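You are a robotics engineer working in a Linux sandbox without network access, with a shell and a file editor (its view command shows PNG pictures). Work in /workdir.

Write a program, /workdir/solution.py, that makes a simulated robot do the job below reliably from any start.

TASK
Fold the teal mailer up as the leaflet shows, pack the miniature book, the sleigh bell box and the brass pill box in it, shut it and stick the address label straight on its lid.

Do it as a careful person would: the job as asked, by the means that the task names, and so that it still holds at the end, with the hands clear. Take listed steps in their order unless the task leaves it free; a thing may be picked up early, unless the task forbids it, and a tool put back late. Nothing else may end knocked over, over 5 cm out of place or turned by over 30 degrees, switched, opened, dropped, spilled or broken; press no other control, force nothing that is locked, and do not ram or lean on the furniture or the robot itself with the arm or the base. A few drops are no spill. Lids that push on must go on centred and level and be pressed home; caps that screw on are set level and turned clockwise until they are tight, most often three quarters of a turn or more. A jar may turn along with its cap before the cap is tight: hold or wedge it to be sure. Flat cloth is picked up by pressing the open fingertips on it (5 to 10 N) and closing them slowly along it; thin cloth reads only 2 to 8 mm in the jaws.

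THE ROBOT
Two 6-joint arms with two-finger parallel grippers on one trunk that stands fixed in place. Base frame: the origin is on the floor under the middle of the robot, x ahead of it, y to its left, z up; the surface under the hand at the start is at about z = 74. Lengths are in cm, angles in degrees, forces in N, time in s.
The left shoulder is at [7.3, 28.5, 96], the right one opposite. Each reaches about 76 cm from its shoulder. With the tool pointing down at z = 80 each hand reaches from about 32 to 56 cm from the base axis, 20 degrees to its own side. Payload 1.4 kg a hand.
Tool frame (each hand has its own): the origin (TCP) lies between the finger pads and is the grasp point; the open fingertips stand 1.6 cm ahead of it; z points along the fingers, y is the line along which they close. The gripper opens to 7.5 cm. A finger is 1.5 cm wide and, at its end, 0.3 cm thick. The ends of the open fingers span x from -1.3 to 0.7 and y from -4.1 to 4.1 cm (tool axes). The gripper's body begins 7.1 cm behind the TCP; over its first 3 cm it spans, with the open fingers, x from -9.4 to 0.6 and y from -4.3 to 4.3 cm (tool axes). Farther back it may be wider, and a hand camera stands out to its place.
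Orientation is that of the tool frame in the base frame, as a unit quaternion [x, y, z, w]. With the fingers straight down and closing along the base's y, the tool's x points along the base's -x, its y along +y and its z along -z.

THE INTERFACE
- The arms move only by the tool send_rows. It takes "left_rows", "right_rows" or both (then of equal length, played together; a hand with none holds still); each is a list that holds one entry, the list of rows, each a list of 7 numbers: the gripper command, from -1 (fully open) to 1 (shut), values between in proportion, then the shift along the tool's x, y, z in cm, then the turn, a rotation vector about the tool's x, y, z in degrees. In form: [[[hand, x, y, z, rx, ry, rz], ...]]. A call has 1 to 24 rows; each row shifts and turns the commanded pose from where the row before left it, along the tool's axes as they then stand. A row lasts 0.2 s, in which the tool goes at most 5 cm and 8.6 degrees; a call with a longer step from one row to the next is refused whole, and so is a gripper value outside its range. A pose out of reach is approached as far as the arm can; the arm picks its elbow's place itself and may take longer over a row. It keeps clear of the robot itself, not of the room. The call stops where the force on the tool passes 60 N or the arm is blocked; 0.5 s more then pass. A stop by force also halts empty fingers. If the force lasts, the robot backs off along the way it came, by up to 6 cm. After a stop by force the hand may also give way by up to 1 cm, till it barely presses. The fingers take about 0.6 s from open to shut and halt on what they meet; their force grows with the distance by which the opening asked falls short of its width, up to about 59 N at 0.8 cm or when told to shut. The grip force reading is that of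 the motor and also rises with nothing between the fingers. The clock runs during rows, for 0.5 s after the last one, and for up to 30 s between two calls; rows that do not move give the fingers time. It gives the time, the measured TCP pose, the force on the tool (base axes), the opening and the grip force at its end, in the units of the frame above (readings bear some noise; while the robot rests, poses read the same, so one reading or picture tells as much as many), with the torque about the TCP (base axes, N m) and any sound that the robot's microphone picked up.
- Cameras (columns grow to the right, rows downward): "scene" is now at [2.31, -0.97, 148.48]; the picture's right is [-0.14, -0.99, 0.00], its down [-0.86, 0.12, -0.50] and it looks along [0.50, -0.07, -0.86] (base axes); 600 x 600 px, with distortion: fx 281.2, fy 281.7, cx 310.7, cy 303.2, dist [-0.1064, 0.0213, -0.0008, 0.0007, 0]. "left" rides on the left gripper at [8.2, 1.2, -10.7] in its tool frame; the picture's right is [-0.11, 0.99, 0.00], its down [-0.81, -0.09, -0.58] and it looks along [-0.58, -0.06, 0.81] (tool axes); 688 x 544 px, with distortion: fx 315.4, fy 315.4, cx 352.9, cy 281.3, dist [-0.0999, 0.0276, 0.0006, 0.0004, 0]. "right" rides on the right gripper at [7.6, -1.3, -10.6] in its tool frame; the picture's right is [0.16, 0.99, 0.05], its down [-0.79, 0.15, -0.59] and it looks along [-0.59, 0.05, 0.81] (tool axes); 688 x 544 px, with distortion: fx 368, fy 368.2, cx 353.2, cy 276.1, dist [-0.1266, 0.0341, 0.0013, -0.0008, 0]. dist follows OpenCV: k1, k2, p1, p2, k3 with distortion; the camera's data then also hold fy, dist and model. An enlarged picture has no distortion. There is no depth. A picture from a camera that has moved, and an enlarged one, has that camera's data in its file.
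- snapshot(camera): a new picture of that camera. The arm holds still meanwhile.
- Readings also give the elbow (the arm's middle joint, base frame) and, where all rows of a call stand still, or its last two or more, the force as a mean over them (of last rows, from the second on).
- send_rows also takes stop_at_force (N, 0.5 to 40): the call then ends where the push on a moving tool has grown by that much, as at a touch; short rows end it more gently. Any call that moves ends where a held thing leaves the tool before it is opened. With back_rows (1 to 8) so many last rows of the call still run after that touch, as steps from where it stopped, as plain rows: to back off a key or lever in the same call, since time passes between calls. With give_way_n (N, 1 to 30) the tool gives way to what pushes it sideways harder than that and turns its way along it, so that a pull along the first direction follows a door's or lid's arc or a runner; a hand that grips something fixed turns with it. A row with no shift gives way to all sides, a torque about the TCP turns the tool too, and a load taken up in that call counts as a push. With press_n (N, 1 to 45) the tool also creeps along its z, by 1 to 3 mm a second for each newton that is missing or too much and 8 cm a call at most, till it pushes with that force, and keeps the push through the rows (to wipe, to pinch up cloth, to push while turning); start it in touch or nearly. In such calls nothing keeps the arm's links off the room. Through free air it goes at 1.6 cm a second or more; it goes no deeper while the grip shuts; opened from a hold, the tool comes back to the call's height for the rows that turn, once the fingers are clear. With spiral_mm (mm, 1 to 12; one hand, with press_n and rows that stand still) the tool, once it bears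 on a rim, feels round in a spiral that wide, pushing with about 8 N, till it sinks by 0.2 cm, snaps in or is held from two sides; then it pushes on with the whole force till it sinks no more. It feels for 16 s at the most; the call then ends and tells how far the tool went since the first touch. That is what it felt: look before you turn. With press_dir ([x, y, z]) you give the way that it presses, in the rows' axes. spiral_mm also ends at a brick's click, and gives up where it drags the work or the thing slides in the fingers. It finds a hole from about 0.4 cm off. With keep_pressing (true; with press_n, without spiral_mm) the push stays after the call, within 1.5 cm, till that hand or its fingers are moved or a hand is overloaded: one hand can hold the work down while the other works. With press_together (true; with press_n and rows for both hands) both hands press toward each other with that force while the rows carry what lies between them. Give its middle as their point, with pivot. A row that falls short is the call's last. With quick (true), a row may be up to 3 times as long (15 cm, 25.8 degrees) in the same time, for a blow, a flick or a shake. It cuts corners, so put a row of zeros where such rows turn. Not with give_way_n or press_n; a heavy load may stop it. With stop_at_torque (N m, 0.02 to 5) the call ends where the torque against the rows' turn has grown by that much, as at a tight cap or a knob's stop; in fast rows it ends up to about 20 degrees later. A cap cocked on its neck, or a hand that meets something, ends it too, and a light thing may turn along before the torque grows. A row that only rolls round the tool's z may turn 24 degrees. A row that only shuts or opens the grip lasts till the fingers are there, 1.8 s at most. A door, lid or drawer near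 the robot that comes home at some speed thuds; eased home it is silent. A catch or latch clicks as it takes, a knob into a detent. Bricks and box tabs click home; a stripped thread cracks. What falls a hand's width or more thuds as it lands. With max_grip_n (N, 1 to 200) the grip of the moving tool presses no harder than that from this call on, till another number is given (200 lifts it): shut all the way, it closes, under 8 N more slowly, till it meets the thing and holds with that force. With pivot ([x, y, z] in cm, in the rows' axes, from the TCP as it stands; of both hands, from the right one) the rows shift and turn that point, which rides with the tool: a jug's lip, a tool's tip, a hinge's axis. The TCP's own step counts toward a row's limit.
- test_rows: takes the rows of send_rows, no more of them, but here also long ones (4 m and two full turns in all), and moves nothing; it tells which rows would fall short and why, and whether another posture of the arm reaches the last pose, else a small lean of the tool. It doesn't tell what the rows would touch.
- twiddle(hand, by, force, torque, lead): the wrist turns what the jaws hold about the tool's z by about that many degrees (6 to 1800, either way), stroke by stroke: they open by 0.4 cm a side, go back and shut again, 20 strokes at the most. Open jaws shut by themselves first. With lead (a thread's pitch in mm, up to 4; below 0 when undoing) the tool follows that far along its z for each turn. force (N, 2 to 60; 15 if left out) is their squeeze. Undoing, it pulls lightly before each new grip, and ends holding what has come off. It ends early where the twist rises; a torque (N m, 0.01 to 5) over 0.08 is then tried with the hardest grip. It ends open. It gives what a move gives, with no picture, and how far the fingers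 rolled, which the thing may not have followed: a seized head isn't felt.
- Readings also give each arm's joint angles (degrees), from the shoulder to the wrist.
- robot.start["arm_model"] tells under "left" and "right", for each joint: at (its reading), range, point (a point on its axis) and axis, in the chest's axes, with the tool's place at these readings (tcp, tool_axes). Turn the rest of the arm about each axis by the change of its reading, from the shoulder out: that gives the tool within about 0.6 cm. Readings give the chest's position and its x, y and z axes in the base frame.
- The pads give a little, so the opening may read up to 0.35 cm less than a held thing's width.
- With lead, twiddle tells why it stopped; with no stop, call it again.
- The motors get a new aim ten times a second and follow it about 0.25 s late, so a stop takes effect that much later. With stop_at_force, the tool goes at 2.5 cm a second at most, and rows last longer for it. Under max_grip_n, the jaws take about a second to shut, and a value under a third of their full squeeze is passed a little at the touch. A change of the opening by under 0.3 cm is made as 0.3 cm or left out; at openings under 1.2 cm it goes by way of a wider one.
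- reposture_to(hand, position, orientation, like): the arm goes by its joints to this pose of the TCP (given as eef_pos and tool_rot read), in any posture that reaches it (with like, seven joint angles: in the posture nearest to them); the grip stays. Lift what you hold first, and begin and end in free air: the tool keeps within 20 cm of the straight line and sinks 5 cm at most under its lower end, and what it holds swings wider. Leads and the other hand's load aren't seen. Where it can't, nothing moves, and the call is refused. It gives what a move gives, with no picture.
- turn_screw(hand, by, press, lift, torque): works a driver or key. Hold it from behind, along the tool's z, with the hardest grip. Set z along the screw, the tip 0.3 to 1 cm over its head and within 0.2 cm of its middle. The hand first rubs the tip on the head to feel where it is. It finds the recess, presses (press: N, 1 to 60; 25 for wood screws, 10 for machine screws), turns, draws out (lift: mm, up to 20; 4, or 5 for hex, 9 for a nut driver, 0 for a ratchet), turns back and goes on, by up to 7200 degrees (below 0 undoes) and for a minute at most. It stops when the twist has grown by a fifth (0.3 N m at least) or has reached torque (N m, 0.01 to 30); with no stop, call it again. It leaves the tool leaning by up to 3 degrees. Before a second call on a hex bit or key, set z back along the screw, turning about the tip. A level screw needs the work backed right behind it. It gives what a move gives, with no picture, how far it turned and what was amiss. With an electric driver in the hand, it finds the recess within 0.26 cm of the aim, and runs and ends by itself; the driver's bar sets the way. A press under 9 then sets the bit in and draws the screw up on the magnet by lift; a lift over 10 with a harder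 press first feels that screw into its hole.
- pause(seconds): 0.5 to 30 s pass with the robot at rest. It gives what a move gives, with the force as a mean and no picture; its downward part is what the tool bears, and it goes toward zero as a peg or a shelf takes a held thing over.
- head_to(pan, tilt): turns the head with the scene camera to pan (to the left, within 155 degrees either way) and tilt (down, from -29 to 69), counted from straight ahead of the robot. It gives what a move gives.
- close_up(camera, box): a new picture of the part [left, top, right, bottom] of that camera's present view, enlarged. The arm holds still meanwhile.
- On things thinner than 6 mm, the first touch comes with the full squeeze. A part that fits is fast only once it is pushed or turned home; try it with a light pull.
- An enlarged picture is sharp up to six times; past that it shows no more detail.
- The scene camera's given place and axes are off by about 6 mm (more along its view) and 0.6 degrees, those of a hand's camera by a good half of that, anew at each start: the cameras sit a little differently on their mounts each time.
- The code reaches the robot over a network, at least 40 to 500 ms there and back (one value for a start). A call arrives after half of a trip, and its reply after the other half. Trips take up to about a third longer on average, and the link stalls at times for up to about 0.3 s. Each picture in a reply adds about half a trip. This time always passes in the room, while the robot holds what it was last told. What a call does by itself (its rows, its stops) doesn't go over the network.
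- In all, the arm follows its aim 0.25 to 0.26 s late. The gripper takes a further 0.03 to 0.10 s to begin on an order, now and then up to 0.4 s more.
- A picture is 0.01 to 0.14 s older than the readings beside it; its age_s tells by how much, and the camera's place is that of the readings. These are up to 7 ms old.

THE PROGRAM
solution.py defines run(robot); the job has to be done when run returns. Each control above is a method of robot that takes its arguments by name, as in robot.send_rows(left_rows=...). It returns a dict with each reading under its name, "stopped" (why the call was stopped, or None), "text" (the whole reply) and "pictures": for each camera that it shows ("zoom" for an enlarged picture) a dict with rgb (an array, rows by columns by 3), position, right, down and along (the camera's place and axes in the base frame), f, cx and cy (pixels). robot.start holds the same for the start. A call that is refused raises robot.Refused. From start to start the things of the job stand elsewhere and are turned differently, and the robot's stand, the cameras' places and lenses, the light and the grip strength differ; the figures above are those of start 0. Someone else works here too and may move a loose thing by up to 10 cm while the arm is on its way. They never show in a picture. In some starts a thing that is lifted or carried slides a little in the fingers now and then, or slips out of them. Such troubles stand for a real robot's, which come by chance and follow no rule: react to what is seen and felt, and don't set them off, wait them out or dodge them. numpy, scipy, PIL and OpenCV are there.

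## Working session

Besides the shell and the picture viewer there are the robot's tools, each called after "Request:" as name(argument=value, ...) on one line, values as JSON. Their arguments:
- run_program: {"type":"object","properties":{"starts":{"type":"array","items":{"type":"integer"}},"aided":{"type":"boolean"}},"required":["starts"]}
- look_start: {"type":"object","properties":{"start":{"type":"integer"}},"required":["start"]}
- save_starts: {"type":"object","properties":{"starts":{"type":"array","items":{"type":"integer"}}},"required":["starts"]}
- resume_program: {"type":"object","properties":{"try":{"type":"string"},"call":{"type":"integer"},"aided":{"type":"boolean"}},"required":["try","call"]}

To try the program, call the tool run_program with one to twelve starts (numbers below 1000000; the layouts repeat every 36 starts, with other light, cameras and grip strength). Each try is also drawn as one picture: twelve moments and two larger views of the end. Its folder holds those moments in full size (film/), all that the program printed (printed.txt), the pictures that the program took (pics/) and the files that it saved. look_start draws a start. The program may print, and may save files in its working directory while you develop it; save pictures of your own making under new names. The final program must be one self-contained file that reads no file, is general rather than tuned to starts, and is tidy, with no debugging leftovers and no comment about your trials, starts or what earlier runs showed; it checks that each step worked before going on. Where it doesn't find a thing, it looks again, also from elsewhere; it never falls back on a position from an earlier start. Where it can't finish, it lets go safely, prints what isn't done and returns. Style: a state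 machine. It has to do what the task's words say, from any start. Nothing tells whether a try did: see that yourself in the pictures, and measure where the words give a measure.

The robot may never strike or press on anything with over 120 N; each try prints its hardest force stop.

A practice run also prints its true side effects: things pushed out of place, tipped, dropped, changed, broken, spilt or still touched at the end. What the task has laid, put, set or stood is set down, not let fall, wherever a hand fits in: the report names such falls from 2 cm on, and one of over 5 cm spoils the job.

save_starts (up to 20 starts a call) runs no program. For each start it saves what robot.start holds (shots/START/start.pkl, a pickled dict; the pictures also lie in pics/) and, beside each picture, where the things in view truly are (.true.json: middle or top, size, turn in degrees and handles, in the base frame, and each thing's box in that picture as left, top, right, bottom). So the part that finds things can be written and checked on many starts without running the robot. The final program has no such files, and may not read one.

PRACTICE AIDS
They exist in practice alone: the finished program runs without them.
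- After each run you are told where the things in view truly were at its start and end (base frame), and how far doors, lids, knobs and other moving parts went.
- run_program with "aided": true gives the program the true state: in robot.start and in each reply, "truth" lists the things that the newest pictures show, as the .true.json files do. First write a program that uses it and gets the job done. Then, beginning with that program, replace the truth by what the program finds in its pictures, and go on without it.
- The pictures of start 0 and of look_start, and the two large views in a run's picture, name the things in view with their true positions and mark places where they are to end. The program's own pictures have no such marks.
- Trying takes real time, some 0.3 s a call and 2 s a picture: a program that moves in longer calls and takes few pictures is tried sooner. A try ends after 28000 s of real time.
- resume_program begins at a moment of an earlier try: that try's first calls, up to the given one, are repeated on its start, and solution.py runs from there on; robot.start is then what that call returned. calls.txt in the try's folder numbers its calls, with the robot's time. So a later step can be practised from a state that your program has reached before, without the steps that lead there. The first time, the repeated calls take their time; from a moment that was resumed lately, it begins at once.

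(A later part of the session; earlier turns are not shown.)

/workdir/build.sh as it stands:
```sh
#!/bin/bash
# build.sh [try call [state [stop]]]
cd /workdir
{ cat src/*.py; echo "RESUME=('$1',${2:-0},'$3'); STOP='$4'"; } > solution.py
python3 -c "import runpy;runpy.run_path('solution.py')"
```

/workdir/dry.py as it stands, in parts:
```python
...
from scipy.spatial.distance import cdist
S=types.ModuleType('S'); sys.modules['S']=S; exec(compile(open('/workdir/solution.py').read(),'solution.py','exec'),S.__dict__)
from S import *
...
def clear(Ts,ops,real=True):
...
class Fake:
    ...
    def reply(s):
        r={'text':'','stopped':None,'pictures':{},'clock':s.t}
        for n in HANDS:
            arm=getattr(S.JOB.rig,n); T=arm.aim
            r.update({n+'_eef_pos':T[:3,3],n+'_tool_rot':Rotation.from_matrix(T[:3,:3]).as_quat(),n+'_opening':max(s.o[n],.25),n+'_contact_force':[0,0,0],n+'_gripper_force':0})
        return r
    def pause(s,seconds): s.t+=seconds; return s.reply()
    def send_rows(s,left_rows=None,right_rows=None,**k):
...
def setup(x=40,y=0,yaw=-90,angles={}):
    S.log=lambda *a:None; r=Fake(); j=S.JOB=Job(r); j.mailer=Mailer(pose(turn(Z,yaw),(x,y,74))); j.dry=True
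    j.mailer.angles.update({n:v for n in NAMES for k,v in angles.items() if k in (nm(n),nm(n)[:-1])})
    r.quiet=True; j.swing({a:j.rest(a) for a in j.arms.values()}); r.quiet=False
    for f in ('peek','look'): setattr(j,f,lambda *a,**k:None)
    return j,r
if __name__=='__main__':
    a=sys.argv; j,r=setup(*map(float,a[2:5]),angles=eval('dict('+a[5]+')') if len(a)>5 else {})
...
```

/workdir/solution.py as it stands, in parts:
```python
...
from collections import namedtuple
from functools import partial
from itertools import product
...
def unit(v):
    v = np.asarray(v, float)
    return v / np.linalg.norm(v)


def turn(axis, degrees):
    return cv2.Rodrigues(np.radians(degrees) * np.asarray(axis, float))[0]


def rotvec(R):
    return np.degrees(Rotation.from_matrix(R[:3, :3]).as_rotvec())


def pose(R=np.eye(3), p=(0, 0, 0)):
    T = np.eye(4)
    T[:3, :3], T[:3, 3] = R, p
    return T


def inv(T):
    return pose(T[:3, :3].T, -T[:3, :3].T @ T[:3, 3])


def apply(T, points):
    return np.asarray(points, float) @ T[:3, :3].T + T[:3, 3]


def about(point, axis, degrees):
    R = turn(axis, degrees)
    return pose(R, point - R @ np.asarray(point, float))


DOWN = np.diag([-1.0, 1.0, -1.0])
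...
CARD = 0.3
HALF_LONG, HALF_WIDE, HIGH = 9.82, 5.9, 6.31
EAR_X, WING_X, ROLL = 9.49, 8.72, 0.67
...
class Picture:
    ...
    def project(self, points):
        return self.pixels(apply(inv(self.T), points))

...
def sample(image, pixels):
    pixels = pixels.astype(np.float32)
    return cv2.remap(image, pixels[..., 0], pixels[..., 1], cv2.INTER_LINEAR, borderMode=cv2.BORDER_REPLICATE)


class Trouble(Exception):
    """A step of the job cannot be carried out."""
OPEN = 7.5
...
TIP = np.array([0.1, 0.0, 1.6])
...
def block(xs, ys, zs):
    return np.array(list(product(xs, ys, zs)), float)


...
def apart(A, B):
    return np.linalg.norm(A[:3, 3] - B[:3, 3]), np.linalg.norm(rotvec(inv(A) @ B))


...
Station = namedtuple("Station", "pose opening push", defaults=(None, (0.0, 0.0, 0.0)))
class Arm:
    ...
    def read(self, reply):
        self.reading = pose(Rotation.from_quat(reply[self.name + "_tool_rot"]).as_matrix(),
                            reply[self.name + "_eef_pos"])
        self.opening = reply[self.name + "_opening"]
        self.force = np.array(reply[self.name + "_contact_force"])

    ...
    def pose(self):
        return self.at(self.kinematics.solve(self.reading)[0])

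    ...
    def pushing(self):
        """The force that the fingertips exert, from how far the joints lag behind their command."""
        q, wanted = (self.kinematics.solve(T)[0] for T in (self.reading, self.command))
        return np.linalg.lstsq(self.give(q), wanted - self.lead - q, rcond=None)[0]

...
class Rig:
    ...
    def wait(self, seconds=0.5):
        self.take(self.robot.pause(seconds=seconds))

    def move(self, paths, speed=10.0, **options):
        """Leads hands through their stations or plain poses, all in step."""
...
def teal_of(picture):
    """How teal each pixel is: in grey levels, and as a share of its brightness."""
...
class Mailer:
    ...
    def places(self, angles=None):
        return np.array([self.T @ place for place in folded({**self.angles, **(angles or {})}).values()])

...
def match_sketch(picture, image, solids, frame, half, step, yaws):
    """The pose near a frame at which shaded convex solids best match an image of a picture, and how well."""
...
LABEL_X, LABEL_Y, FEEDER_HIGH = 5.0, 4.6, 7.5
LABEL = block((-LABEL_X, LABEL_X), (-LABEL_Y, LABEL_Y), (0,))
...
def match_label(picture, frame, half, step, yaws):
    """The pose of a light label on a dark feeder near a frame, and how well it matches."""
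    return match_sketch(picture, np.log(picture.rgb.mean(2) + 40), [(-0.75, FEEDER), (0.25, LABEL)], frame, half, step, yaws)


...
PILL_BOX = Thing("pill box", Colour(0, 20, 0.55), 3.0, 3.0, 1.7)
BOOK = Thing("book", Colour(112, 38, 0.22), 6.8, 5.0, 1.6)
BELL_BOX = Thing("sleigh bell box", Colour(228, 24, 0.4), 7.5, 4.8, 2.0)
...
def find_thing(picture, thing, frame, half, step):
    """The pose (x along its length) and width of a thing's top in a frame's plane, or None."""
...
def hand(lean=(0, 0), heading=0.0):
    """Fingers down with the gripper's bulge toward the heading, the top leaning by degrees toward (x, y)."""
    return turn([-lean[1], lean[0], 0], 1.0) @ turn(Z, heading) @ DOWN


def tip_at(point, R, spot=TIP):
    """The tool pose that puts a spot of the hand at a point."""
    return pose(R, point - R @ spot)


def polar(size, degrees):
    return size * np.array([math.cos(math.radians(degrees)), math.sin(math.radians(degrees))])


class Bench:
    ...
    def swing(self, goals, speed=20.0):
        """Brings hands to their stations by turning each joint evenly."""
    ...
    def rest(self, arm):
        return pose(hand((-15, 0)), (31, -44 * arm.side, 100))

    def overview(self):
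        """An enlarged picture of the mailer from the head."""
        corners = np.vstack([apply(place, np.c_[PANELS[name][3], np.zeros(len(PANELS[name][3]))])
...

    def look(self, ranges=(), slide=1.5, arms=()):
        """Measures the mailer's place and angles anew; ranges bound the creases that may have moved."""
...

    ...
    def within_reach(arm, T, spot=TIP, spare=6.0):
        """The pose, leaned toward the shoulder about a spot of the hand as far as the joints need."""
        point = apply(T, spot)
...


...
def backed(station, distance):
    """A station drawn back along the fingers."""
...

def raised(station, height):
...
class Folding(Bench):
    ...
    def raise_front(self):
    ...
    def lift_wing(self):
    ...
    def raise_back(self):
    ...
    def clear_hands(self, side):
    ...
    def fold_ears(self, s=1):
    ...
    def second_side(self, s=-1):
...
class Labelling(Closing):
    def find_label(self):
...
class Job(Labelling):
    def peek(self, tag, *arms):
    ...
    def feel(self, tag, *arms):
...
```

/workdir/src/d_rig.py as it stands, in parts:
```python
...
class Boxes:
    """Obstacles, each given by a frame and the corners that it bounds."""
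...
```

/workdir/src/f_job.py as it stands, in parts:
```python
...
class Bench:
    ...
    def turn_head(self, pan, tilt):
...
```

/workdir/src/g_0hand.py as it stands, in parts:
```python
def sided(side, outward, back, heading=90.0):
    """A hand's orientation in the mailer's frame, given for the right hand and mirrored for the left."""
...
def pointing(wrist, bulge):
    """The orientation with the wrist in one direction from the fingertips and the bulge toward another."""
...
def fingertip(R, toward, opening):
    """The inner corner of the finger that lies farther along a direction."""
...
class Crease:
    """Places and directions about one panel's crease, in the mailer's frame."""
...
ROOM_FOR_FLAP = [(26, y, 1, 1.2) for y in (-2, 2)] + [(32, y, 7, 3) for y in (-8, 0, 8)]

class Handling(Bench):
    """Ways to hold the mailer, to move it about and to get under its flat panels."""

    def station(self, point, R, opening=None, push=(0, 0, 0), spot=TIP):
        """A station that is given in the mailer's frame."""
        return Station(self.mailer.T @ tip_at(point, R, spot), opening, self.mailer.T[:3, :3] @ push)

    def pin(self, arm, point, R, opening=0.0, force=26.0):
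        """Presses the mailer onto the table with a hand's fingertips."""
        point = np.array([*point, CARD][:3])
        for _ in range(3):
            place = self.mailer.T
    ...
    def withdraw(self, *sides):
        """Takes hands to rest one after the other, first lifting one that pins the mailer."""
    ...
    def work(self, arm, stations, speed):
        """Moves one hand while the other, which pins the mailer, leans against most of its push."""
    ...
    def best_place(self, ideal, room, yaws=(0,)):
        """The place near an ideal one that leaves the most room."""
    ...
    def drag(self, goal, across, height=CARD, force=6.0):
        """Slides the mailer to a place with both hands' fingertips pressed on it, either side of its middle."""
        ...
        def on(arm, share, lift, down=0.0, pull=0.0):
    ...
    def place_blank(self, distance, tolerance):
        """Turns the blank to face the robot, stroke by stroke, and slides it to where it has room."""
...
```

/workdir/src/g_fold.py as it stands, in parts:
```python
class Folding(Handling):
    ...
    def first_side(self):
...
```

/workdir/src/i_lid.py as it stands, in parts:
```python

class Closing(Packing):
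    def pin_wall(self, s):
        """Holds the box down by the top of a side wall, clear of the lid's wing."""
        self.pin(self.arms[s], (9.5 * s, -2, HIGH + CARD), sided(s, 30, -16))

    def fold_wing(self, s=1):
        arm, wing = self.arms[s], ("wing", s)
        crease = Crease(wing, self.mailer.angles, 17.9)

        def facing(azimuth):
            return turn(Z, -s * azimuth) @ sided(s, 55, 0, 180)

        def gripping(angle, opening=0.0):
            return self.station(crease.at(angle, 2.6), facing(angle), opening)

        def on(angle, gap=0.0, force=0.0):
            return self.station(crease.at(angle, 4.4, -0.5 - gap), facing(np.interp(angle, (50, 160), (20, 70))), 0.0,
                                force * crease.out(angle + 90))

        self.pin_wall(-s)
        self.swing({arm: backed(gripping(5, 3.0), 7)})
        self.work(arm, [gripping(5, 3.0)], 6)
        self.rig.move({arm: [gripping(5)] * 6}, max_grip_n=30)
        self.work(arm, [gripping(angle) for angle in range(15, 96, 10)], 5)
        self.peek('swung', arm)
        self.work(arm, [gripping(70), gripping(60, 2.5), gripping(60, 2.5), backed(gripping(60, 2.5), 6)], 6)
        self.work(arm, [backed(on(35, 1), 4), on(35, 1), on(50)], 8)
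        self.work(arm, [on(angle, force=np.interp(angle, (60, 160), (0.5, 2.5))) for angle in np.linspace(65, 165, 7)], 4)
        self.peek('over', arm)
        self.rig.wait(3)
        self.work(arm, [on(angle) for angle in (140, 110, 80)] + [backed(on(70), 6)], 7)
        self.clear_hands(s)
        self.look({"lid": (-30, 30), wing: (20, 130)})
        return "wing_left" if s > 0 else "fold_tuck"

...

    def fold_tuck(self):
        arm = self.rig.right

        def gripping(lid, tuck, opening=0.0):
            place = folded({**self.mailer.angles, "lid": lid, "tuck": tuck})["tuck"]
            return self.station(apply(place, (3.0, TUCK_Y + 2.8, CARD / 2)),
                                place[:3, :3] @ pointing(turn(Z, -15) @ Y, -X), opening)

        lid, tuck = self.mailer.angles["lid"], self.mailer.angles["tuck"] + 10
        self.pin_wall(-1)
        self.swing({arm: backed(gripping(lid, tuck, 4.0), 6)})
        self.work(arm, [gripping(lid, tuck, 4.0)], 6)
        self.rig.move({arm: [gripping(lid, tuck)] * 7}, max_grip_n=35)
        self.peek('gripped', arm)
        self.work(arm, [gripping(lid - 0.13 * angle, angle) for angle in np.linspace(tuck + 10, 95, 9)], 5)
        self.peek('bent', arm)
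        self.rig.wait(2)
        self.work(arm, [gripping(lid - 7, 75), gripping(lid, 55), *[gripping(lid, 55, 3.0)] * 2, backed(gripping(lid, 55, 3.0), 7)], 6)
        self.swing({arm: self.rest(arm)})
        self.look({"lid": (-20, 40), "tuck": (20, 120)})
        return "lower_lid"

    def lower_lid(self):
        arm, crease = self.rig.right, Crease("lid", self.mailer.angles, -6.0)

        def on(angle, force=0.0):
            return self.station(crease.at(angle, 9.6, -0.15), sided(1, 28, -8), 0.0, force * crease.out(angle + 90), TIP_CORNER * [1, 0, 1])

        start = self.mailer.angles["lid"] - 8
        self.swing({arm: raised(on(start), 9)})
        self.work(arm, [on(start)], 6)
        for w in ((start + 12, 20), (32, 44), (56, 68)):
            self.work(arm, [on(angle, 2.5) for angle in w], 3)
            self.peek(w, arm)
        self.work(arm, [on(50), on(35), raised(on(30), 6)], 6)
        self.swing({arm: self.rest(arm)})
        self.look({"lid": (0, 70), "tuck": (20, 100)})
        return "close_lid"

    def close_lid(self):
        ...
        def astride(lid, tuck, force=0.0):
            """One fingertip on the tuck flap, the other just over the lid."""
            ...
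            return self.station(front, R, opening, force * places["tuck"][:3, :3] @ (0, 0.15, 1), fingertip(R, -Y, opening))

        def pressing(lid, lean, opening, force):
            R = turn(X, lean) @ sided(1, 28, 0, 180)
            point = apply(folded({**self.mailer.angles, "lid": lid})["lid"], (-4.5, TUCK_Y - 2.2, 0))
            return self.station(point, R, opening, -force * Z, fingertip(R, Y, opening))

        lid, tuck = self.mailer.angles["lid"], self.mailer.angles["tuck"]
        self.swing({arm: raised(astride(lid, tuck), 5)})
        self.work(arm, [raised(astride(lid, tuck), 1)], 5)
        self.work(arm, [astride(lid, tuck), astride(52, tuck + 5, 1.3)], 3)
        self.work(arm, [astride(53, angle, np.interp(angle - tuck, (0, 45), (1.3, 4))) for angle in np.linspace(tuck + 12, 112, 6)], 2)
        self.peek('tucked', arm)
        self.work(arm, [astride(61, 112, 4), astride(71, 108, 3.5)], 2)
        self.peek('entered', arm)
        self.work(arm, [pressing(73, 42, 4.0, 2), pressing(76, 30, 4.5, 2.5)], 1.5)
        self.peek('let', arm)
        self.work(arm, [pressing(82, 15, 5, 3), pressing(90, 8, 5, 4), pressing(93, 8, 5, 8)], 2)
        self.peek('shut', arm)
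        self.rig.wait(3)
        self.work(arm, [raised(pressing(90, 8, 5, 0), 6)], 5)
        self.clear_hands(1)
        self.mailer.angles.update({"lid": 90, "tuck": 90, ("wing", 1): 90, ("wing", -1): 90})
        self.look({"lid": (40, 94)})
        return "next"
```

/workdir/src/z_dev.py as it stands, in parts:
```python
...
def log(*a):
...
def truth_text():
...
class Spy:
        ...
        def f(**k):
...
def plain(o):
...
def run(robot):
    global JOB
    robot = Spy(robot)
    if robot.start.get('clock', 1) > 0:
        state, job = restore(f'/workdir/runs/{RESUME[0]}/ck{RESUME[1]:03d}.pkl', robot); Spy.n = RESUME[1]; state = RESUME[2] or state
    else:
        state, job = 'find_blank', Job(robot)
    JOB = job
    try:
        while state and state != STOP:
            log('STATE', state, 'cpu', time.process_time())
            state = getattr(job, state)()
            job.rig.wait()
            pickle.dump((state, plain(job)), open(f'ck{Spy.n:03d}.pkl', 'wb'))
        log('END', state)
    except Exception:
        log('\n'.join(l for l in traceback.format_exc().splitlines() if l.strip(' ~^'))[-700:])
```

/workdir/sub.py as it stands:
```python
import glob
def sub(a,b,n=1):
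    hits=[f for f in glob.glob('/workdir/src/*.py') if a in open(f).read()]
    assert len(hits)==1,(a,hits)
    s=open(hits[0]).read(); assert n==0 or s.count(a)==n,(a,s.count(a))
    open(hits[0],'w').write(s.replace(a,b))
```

```bash
cd /workdir && cat > src/h_pack.py <<'E'


IN_VIEW = np.array([2.0, 0.0, 8.0])
PADS = TIP - 0.8 * Z


class Packing(Folding):
    """Packs the things in a row: the pill box in the middle, the others on either side of it."""

    pill_radius = 2.3

    def spot(self, thing):
        """Where the head sees a thing's top, in the box or on the table."""
        top = pose(p=(0, 0, thing.high + 0.5))
        for pan, tilt, middle in ((0, 62, -30), (-15, 55, -35), (0, 62, 10)):
            found = (find_thing(self.overview(), thing, self.mailer.T @ top, 10, 0.15)
                     or find_thing(self.rig.picture(), thing, pose(p=(44, middle, self.table)) @ top, 34, 0.25))
            if found:
                log('at', thing.name, apply(inv(self.mailer.T), found[0][:3, 3])[:2])
                return found[0]
            self.turn_head(pan, tilt)
        raise Trouble(f"the {thing.name} is not to be seen")

    def inspect(self, thing, top):
        """A thing's pose and width as the right hand's camera sees it from above."""
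        arm = self.rig.right
        obstacles, sight = self.obstacles(arm), unit(IN_VIEW - arm.camera_at)
        for _ in range(3):
            views = [within_reach(arm, top @ tip_at(0, turn(Z, heading) @ hand((20, 0)), IN_VIEW), IN_VIEW, 10)
                     for heading in (0, 180, 30, 210, -30, 150, 60, 240, -60, 120, 90, -90)]
            view = max(views, key=lambda T: min(arm.room(T, obstacles), 3) - round(10 * T[2, :3] @ sight, 1))
            self.swing({arm: Station(view, OPEN)})
            self.rig.wait()
            found = find_thing(self.rig.picture(arm), thing, top, 15, 0.08)
            if not found:
                break
            log(thing.name, found[0][:2, 3], rotvec(found[0])[2], found[1], true_of(thing.name))
            if apart(top, found[0])[0] < 3:
                return found
            top = found[0]
        raise Trouble(f"the {thing.name} does not show in the hand's camera")

    def pick(self, thing, top):
        """Grips a thing across its width and lifts it; gives the lean of the hand that holds it."""
        arm, row = self.rig.right, None
        if thing is PILL_BOX:
            row = self.mailer.T[:3, 1] if self.boxed(top) else (self.spot(BOOK) - self.spot(BELL_BOX))[:3, 3]
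        top, width = self.inspect(thing, top)
        if thing is PILL_BOX:
            top, width = pose(pointing(Z, row) @ DOWN, top[:3, 3]), 5.0
        obstacles = self.obstacles(arm)

        def grasp(heading, lean, tilt, lift=0.0):
            R = top[:3, :3] @ turn(Z, heading) @ turn(X, tilt) @ hand((-lean, 0))
            return tip_at((*top[:2, 3], self.table + 1.4 + lift), R, PADS)

        def merit(option):
            room = min(2.5, *(arm.room(grasp(*option, lift), obstacles) for lift in (0, 4)))
            return room + 0.01 * option[1] - 0.08 * abs(option[2]) - 0.001 * apart(arm.aim, grasp(*option))[1]

        option = max(product((0, 180), (28, 20, 10, 0, -10), (0, -5, 5, -10, 10)), key=merit)
        at = partial(grasp, *option)
        self.swing({arm: Station(at(4), min(width + 1.6, OPEN))})
        self.rig.move({arm: [at(1), Station(at(-0.2), None, -1.5 * Z)]}, 3)
        lift = (arm.pose() - at(0))[2, 3]
        self.peek(f'down {option} {merit(option):.1f} {lift:.2f}', arm)
        if lift < 1.2:
            self.rig.move({arm: [at(lift), *[Station(at(lift + 0.1), 0.0)] * 7]}, max_grip_n=10)
        self.rig.move({arm: [at(4)]}, 4)
        if not 3.3 < arm.opening < width + 1:
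            raise Trouble(f"the {thing.name} is not in the fingers")
        return option[1]

    def stow(self, thing, side, lean):
        """Carries the held thing into the box and sets it on the floor, in the middle or to one side."""
        arm, width = self.rig.right, self.rig.right.opening + 0.1
        depth, back = (0.9, 35) if side else (-1.6, 26)
        droop = 0.55 * thing.long * abs(math.sin(math.radians(back - lean)))
        if not side:
            self.pill_radius = width / 2

        def at(out, lift, tilt=14, opening=None, force=0.0, nearer=0.0):
            point = (side * (self.pill_radius + width / 2 + out), depth - nearer, CARD + 0.9 + 0.04 * tilt * abs(side) + lift)
            return self.station(point, turn(Y, -side * tilt) @ sided(1, 0, -back), opening, -force * Z, PADS)

        if not self.boxed(arm.aim):
            beside = self.station((17, -1, 5.5 + droop), sided(1, 0, -back), spot=PADS)
            self.swing({arm: beside}, 10)
            self.rig.move({arm: [raised(beside, 4)]})
        self.rig.move({arm: [at(0.6, HIGH + 1.5 + droop, nearer=1.0)]})
        self.peek('over', arm)
        if arm.opening < 3:
            raise Trouble(f"the {thing.name} slipped from the fingers")
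        self.rig.move({arm: [at(0.6, 4 + droop), at(0.6, 1 + droop), at(0.6, 0, force=2), at(0, 0, 8, force=1.5)]}, 3)
        self.peek('set', arm)
        self.rig.move({arm: [at(0, 0, 8, width + 0.6)] * 4 + [at(0, 2.5, 8), at(-0.5, HIGH + 1.5, 8, nearer=0.5),
                             at(-0.5, HIGH + 4, 8, nearer=depth + 3)]}, 4, max_grip_n=200)

    def boxed(self, T, across=9.0, depth=6.0):
        return (np.abs(apply(inv(self.mailer.T), T[:3, 3])[:2]) < (across, depth)).all()

    def pack(self, thing, side):
        limits = (7, 4.5) if self.attempt > 2 else (5.9, 2) if side else (1.2, 3.4)
        self.look()
        top = self.spot(thing)
        if not self.boxed(top, *limits):
            self.stow(thing, side, self.pick(thing, top))
            self.withdraw(1)
            self.look()
            top = self.spot(thing)
        return self.boxed(top, *limits)
E
python3 - <<'E'
from sub import sub
s=open('src/i_lid.py').read()
def rep(a,b):
    global s
    assert s.count(a)==1,a
    s=s.replace(a,b)
rep('''class Closing(Packing):
''','''class Closing(Packing):
    """Folds the lid's wings and tuck flap and shuts the lid with all three inside."""

''')
rep('''        self.pin(self.arms[s], (9.5 * s, -2, HIGH + CARD), sided(s, 30, -16))''','''        if self.arms[s].push[2] >= 0:
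            self.pin(self.arms[s], (9.5 * s, -2, HIGH + CARD), sided(s, 30, -16))''')
rep("def fold_wing(self, s=1):","def fold_wing(self, s):")
rep(s[s.index("        self.pin_wall(-s)\n"):s.index("        self.work(arm, [on(angle, force=np.interp")],'''        self.look({"lid": (-20, 50), wing: (-20, 130)})
        if self.mailer.angles[wing] > 90:
            return True
        crease = Crease(wing, self.mailer.angles, 17.9)
        self.pin_wall(-s)
        if self.mailer.angles[wing] < 40:
            self.swing({arm: backed(gripping(5, 3.0), 7)})
            self.work(arm, [gripping(5, 3.0)], 6)
            self.rig.move({arm: [gripping(5)] * 6}, max_grip_n=30)
            self.work(arm, [gripping(angle) for angle in range(15, 96, 10)], 5)
            self.work(arm, [gripping(70), gripping(60, 2.5), gripping(60, 2.5), backed(gripping(60, 2.5), 6)], 6)
        else:
            self.swing({arm: backed(on(35, 1), 4)})
        self.work(arm, [backed(on(35, 1), 4), on(35, 1), on(50)], 8)
''')
rep('''        crease = Crease(wing, self.mailer.angles, 17.9)

        def facing''','''
        def facing''')
rep(s[s.index("        self.clear_hands(s)\n"):s.index("    def fold_tuck")],'''        self.mailer.angles[wing] = 95
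        self.withdraw(s, -s)
        self.look({"lid": (-20, 50), wing: (0, 130)})
        return self.mailer.angles[wing] > 86

''')
rep('''        lid, tuck = self.mailer.angles["lid"], self.mailer.angles["tuck"] + 10
        self.pin_wall(-1)''','''        self.look({"lid": (-20, 50), "tuck": (-10, 110)})
        lid, tuck = self.mailer.angles["lid"], self.mailer.angles["tuck"] + 10
        if tuck > 50:
            return True
        self.pin_wall(-1)''')
rep("        self.peek('gripped', arm)\n","")
rep('''        self.swing({arm: self.rest(arm)})
        self.look({"lid": (-20, 40), "tuck": (20, 120)})
        return "lower_lid"''','''        self.mailer.angles["tuck"] = 52
        self.withdraw(1)
        self.look({"lid": (-20, 40), "tuck": (0, 110)})
        return self.mailer.angles["tuck"] > 35''')
rep('''        self.swing({arm: raised(on(start), 9)})''','''        self.pin_wall(-1)
        self.swing({arm: raised(on(start), 9)})''')
rep('''        for w in ((start + 12, 20), (32, 44), (56, 68)):
            self.work(arm, [on(angle, 2.5) for angle in w], 3)
            self.peek(w, arm)
''','''        self.work(arm, [on(angle, 2.5) for angle in np.linspace(start + 12, 68, 6)], 3)
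        self.peek('lowered', arm)
''')
rep('''        self.swing({arm: self.rest(arm)})
        self.look({"lid": (0, 70), "tuck": (20, 100)})
        return "close_lid"''','''        self.mailer.angles["lid"] = 35
        self.withdraw(1)
        self.look({"lid": (0, 70), "tuck": (20, 100)})
        return self.mailer.angles["lid"] > 22''')
rep('''        self.swing({arm: raised(astride(lid, tuck), 5)})''','''        self.pin_wall(-1)
        self.swing({arm: raised(astride(lid, tuck), 5)})''')
rep('''        self.peek('entered', arm)
''','''        self.peek('entered', arm)
        if (arm.pose() - arm.aim)[2, 3] > 0.9:
            self.work(arm, [astride(53, 108, 2), astride(48, 65), raised(astride(48, 60), 5)], 3)
            self.withdraw(1)
            self.look({"lid": (0, 70), "tuck": (20, 100)})
            return False
''')
rep("        self.peek('let', arm)\n","")
rep(s[s.index("        self.clear_hands(1)\n"):],'''        self.mailer.angles.update({"lid": 90, "tuck": 90, ("wing", 1): 92, ("wing", -1): 92})
        self.withdraw(-1)
        return self.is_shut()

    def is_shut(self):
        """Sights along the top of the box from its side: no teal may show above the walls."""
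        arm = self.rig.right
        self.swing({arm: self.station((13.5, -2, 5), sided(1, 45, 0, 180), OPEN)})
        self.rig.wait()
        picture = self.rig.picture(arm)
        spots = apply(self.mailer.T, block((WING_X,), np.linspace(-4, 0, 9), (HIGH + CARD + 0.9,)))
        teal = sample(teal_of(picture), picture.project(spots)[None])[..., 1] > 0.22
        log('teal above', teal.mean(), truth_text())
        self.withdraw(1)
        self.look({} if teal.mean() < 0.3 else {"lid": (20, 84), "tuck": (20, 110)})
        return teal.mean() < 0.3
''')
open('src/i_lid.py','w').write(s)
E
cat > src/j_label.py <<'E'


ON_LID = pose(p=(0, -0.1, HIGH + CARD))


class Labelling(Closing):
    """Peels the label off its feeder by a front corner, lays it on the lid and presses it down."""

    corner, pinch, nip = 3.3, np.eye(3), (-1.9, 0.5)

    def on_label(self, frame, y, z, opening=0.0, push=(0, 0, 0)):
        """The left hand's station with its lower fingertip in line with the label's corner."""
        spot = fingertip(self.pinch, -Z - Y, opening)
        return Station(frame @ tip_at((self.corner, y, z), self.pinch, spot), opening, frame[:3, :3] @ push)

    def plan_pinch(self, places):
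        """Chooses how to pinch the label, and the first of the box's places at which the arm can lay it so."""
        arm, obstacles = self.rig.left, Boxes(self.fixtures.values())

        def merit(option):
            k, side, bend, skew = option
            self.corner, self.pinch = 3.3 * side, turn(X, -bend) @ pointing(turn(Z, skew) @ -Y, side * X)
            stations = [self.on_label(self.label, -6, -1), self.on_label(self.label, -4, 9),
                        self.on_label(places[k] @ ON_LID, 0.5, 8), self.on_label(places[k] @ ON_LID, -4, 1)]
            room = min(2.5, *(arm.room(station.pose, obstacles) for station in stations))
            return room - 0.15 * k - 0.02 * bend - 0.03 * abs(skew)

        best = max(product(range(len(places)), (1, -1), (50, 62, 75, 88), (0, -15, 15, -30, 30)), key=merit)
        log('pinch', best, merit(best) + 1)
        merit(best)
        return places[best[0]]

    def face_label(self):
        """Turns the shut box, if need be, so that the left arm can bring the label onto it."""
        self.look()
        if not self.find_label(self.rig.picture()):
            self.turn_head(*((15, 58), (0, 62))[self.attempt % 2])
            return False
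        others = [self.best_place(pose(turn(Z, yaw), (42, 6, self.table)), []) for yaw in (-90, -103, -116, -129)]
        place = self.plan_pinch([self.mailer.T, *others])
        if place is self.mailer.T:
            return True
        self.drag(place, 7.5 * X, HIGH + CARD, 5)
        return apart(self.mailer.T, place)[1] < 6

    def peel_label(self):
        arm = self.rig.left
        if not self.find_label(self.rig.picture()):
            return False
        obstacles = self.obstacles(arm)
        views = [within_reach(arm, tip_at(self.label[:3, 3] + [1, 2, 6], turn(Z, heading) @ hand((-11, 4))))
                 for heading in (-70, -40, -100, 0, 90)]
        self.swing({arm: Station(max(views, key=lambda T: min(arm.room(T, obstacles), 3)), OPEN)})
        self.rig.wait()
        before = self.rig.picture(arm)
        label, _ = match_label(before, self.label, 3, 0.2, range(-6, 7, 2))
        label, match = match_label(before, label, 0.5, 0.07, np.arange(-1.5, 1.6, 0.5))
        log('label', label[:3, 3], rotvec(label)[2], match)
        if match < 0.25:
            raise Trouble("the label does not show in the hand's camera")
        self.label, at = label, partial(self.on_label, label)
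        self.plan_pinch([self.mailer.T])
        self.swing({arm: at(-6, 3, 4.0)})
        self.rig.move({arm: [at(-5, -1.8, 4.0), at(-3.2, -1.8, 4.0), at(-2.4, 0.3, 4.0)]}, 4)
        self.rig.move({arm: [at(-1.9, 0.4, 1.5), *[at(-1.8, 0.35, 0, 1.5 * self.pinch[:, 2])] * 5]}, 2, max_grip_n=200)
        self.nip = y, z = apply(inv(label) @ arm.pose(), TIP)[1:]
        log('nip', y, z, arm.opening)
        side = np.sign(self.corner)
        for angle, force in ((6, 2), (12, 3), (18, 4), (24, 5), (30, 6), (30, 8)):
            peeled = label @ about(side * LABEL_X / 3 * X, -side * Y, angle)
            self.rig.move({arm: [self.on_label(peeled, y, z, 0, force * Z)] * 2}, 2)
            log('peel', angle, apply(inv(label) @ arm.pose(), TIP), arm.opening, arm.pushing())
            if force > 3 and arm.pushing()[2] < 0.45 * force:
                break
        else:
            raise Trouble("the label does not come off its feeder")
        self.rig.move({arm: [self.on_label(peeled, y - 1, z + 3), at(y - 2, 9)]}, 5)
        spots = apply(label, block((-4, -2, 0, 2, 4), (0, 2, 4), (0,)))
        was, now = (np.median(sample(view.rgb, view.project(spots)[None])) for view in (before, self.rig.picture(arm)))
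        log('peeled', was, now, true_of('address label'), true_of('feeder'))
        if now > 0.7 * was:
            raise Trouble("the label is still on its feeder")
        return True

    def lay_label(self):
        """Sets the hanging label's far edge on the lid, lowers the rest and draws the fingers off its corner."""
        arm, (y, z) = self.rig.left, self.nip
        self.look()
        at = partial(self.on_label, self.mailer.T @ ON_LID)

        def sloped(angle, lift=0.0):
            back, up = polar(4 * LABEL_Y / 3, angle)
            return at(y + 4 * LABEL_Y / 3 - back, z + up + lift)

        slope = math.degrees(math.acos(abs(self.pinch[2, 1])))
        self.rig.move({arm: [sloped(slope, 5)]}, 10)
        self.rig.move({arm: [sloped(slope, 1)]}, 5)
        self.rig.move({arm: [sloped(angle) for angle in np.linspace(slope, 0, 6)]}, 2)
        self.peek('laid', arm)
        log(true_of('address label'))
        self.rig.move({arm: [at(y, z, 2.0)] * 4 + [at(y - 2.5, z + 2, 3.0), at(y - 3, z + 6, 3.0)]}, 2)
        self.withdraw(-1)
        return self.label_on_lid() is not None

    def label_on_lid(self):
        """The label's pose on the lid as the head sees it, or None."""
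        self.look(slide=3)
        picture = self.overview()
        label, match = match_sketch(picture, teal_of(picture)[..., 1] < 0.15, [(1.0, LABEL)], self.mailer.T @ ON_LID,
                                    3.5, 0.1, range(-12, 13))
        log('on lid', apply(inv(self.mailer.T), label[:3, 3]), rotvec(inv(self.mailer.T) @ label)[2], match, true_of('address label'))
        return label if match > 0.35 else None

    def press_label(self):
        arm, label = self.rig.right, self.label_on_lid()
        if label is None:
            return False
        stations = []
        for spot in apply(label, block((-3.3, 0, 3.3), (3.1, 0, -3.1), (0,))):
            up, down = (tip_at(spot + lift * Z, hand((-15, -10))) for lift in (1.5, -0.3))
            stations += [Station(up, 0.0), *[Station(down, 0.0, -4 * Z)] * 3, Station(up, 0.0)]
        self.swing({arm: raised(stations[0], 4)})
        self.rig.move({arm: stations + [raised(stations[-1], 4)]}, 4)
        self.withdraw(1)
        label = self.label_on_lid()
        return label is not None and apart(self.mailer.T, label)[1] < 6 and self.is_shut()
E
cat > src/k_main.py <<'E'


# A state's action, which tells whether its check passed, and the state to go back to if not (None: itself).
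State = namedtuple("State", "action fallback", defaults=(None,))
ATTEMPTS = 4


class Job(Labelling):
    """The state machine: each state that passes its check leads to the next one."""

    def states(self):
        return {
            "find the blank": State(self.find_blank),
            "survey the table": State(self.survey),
            "calibrate the left arm": State(partial(self.calibrate, -1)),
            "calibrate the right arm": State(partial(self.calibrate, 1)),
            "lay the blank ready": State(self.lay_ready),
            "raise the front wall": State(self.raise_front),
            "lift the lid's wing": State(self.lift_wing),
            "raise the back wall": State(self.raise_back, "lift the lid's wing"),
            "square the mailer up": State(partial(self.place_blank, 41, 1.2)),
            "fold the right ears in": State(partial(self.fold_ears, 1)),
            "fold the left ears in": State(partial(self.fold_ears, -1)),
            "roll the right side over": State(self.first_side),
            "make room on the left": State(partial(self.slide_box, (41, -2), np.multiply(ROOM_FOR_FLAP, (-1, 1, 1, 1)))),
            "roll the left side over": State(self.second_side),
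            "make room for packing": State(partial(self.slide_box, (41, 0), ROOM_FOR_LID)),
            "pack the pill box": State(partial(self.pack, PILL_BOX, 0)),
            "pack the sleigh bell box": State(partial(self.pack, BELL_BOX, -1)),
            "pack the book": State(partial(self.pack, BOOK, 1)),
            "fold the right wing": State(partial(self.fold_wing, 1)),
            "fold the left wing": State(partial(self.fold_wing, -1)),
            "fold the tuck flap": State(self.fold_tuck),
            "lower the lid": State(self.lower_lid),
            "shut the lid": State(self.close_lid),
            "turn the box to the label": State(self.face_label),
            "peel the label": State(self.peel_label),
            "lay the label on the lid": State(self.lay_label, "peel the label"),
            "press the label down straight": State(self.press_label),
        }

    def let_go(self):
        """Sets down what a hand carries, frees both hands and takes them to rest."""
        for arm in sorted(self.arms.values(), key=lambda arm: -arm.push[2]):
            T, opening = arm.pose(), min(arm.opening + 1.5, OPEN) if 0.02 < arm.opening - arm.grip else None
            if arm.grip == 0 and arm.opening > 3:
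                T = pose(p=(self.table + 0.8 - apply(T, TIP)[2]) * Z) @ T
                with suppress(Trouble):
                    self.rig.move({arm: [T]}, 3, stop_at_force=12)
                T = arm.pose()
            with suppress(Trouble):
                if T[2, 3] < self.table + 24:
                    self.rig.move({arm: [T, *[Station(T, opening)] * 3, pose(p=2 * Z - 6 * T[:3, 2]) @ T]}, 4, max_grip_n=200)
            with suppress(Trouble, self.rig.robot.Refused):
                self.rest(arm)

    def run(self, name=None, stop=None):
        states = self.states()
        names, failures = list(states), dict.fromkeys(states, 0)
        name = name or names[0]
        while name and name != stop:
            self.attempt = failures[name]
            log('STATE', name, self.attempt or '')
            try:
                passed = states[name].action()
            except (Trouble, self.rig.robot.Refused) as trouble:
                log('TROUBLE', [f'{f.name}:{f.lineno}' for f in traceback.extract_tb(trouble.__traceback__)][1:], trouble)
                print(f"Trouble trying to {name}: {trouble}")
                self.let_go()
                passed = False
            failures[name] += not passed
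            if failures[name] >= ATTEMPTS:
                self.let_go()
                print("Not done: " + ", ".join(names[names.index(name):][:1]))
                return
            name = [*names, None][names.index(name) + 1] if passed else states[name].fallback or name
            self.checkpoint(name)
E
cat > src/y_try.py <<'E'


def _peek(self, tag, *arms):
    self.overview()
    if PEEK: [self.rig.picture(arm) for arm in arms]
    self.feel(f'{tag} {truth_text()}', *arms[:1])
def _feel(self, tag, *arms):
    log(tag, *[x for a in arms for x in ('|', apply(inv(self.mailer.T) @ a.pose(), TIP).round(1), (self.mailer.T[:3, :3].T @ a.pushing()).round(1), a.opening)])
def _checkpoint(self, name):
    self.rig.wait(); pickle.dump((name, plain(self)), open(f'ck{Spy.n:03d}.pkl', 'wb'))
def true_of(name): return [(*t['centre'], t['yaw'], t['tilt']) for t in Spy.truth or [] if name in t['name']][-1:]
Job.peek, Job.feel, Job.checkpoint, PEEK = _peek, _feel, _checkpoint, False
E
python3 - <<'E'
from sub import sub
s=open('src/z_dev.py').read()
a=s.index("        state, job = 'find_blank'")
s=s[:a]+'''        state, job = None, Job(robot)
    JOB = job
    full = lambda n: n and next(k for k in job.states() if n in k)
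    try:
        job.run(full(state), full(STOP) or None)
        log('END cpu', time.process_time())
    except Exception:
        log('\\n'.join(l for l in traceback.format_exc().splitlines() if l.strip(' ~^'))[-700:])
'''
open('src/z_dev.py','w').write(s)
sub("from functools","from contextlib import suppress\nfrom functools")
sub("\n\n\nclass Handling","\nROOM_FOR_LID = [(19, y, 1, 3) for y in (-6, 0, 6, 12)] + [(-24, y, 9, 4) for y in (-8, 2, 10)]\n\n\nclass Handling")
open('src/g_0hand.py','a').write('''
    def lay_ready(self):
        return self.place_blank(np.clip(apply(self.mailer.T, 5 * Y)[0] - 4, 39, 43), 1.5)
''')
s=open('dry.py').read()
s=s.replace("j.swing({a:j.rest(a) for a in j.arms.values()})","j.rest(*j.arms.values())").replace("    def pause(s","    def reposture_to(s,**k): return s.reply()\n    def pause(s").replace("for f in ('peek','look')","for f in ('peek','look','feel')")
open('dry.py','w').write(s)
E
./build.sh x 0 '' ''
cat > grid.py <<'E'
from dry import *
import dry
W=dict(front=82,back=78); E=dict(front=78,back=68,FE=92,BE=92); R1=dict(front=89,back=90,FE=90,BE=90,Or=90,Tr=93,Ir=86); B=dict(R1,Ol=90,Tl=93,Il=86)
def stow(j):
    for th,s in ((PILL_BOX,0),(BELL_BOX,-1),(BOOK,1)): j.rig.right.opening=j.rig.right.grip=5; j.stow(th,s,20); j.withdraw(1)
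ST={'front':(lambda j:j.raise_front(),{}),'wing':(lambda j:j.lift_wing(),dict(front=82)),'back':(lambda j:j.raise_back(),dict(front=82,Wr=27)),
'earsR':(lambda j:j.fold_ears(1),W),'earsL':(lambda j:j.fold_ears(-1),dict(W,FEr=92,BEr=92)),'side1':(lambda j:j.first_side(),dict(E,front=82,back=81)),'side2':(lambda j:j.second_side(),R1),
'stow':(stow,B),'wingR':(lambda j:j.fold_wing(1),B),'wingL':(lambda j:j.fold_wing(-1),dict(B,Wr=95)),'tuck':(lambda j:j.fold_tuck(),dict(B,W=95)),'lower':(lambda j:j.lower_lid(),dict(B,W=95,tuck=51)),'close':(lambda j:j.close_lid(),dict(B,W=95,tuck=51,lid=35))}
_clear=dry.clear; worst={}
def clear2(*a):
    r=_clear(*a); f=[f for f in traceback.extract_stack() if f.filename=='solution.py' and f.name not in('move','follow','swing','work')]
    for k,v in r.items():
        if f and v[0]<worst.get(k,(99,))[0]: worst[k]=(v[0],v[1],f[-1].lineno)
    return r
dry.clear=clear2
def test(name,x,y,yaw):
    j,r=setup(x,y,yaw,ST[name][1]); r.quiet=True; worst.clear(); j.is_shut=lambda:j.swing({j.rig.right: j.station((13.5,-2,5),sided(1,45,0,180),OPEN)})
    for a in j.arms.values(): a.pushing=lambda a=a:a.push
    try: ST[name][0](j); e=''
    except Trouble as t: e=f'X{[f.lineno for f in traceback.extract_tb(t.__traceback__) if f.name not in("move","follow","swing","work")][-1]} '+str(t)[4]+str(t)[str(t).find('['):-1].replace('.','').replace('  ',' ')+' '
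    return e+' '.join(f'{k}={v[0]:.1f}({v[1] if k!="joint" else v[1][0]}:{v[2]})' for k,v in worst.items() if v[0]<{'joint':2,'card':-.2,'table':.3,'hh':2,'chest':1}[k])
if __name__=='__main__':
  for name in sys.argv[1].split(','):
    for p in eval(sys.argv[2]):
        e=test(name,*p)
        if e: print(name,p,e,flush=True)
E
time python3 grid.py front,wing,back,earsR,earsL,side1,side2,stow,wingR,wingL,tuck,lower,close "[(41,0,-90)]"
```

```text
wing (41, 0, -90) X1131 r[17 82 14 68 -3 18] 
lower (41, 0, -90) card=-1.8(Rmotor/tuck:1668)
close (41, 0, -90) hh=1.2(body/carr:1707) card=-1.3(Rbody/tuck:1710)
real	0m8.039s
user	0m8.197s
sys	0m0.044s
```

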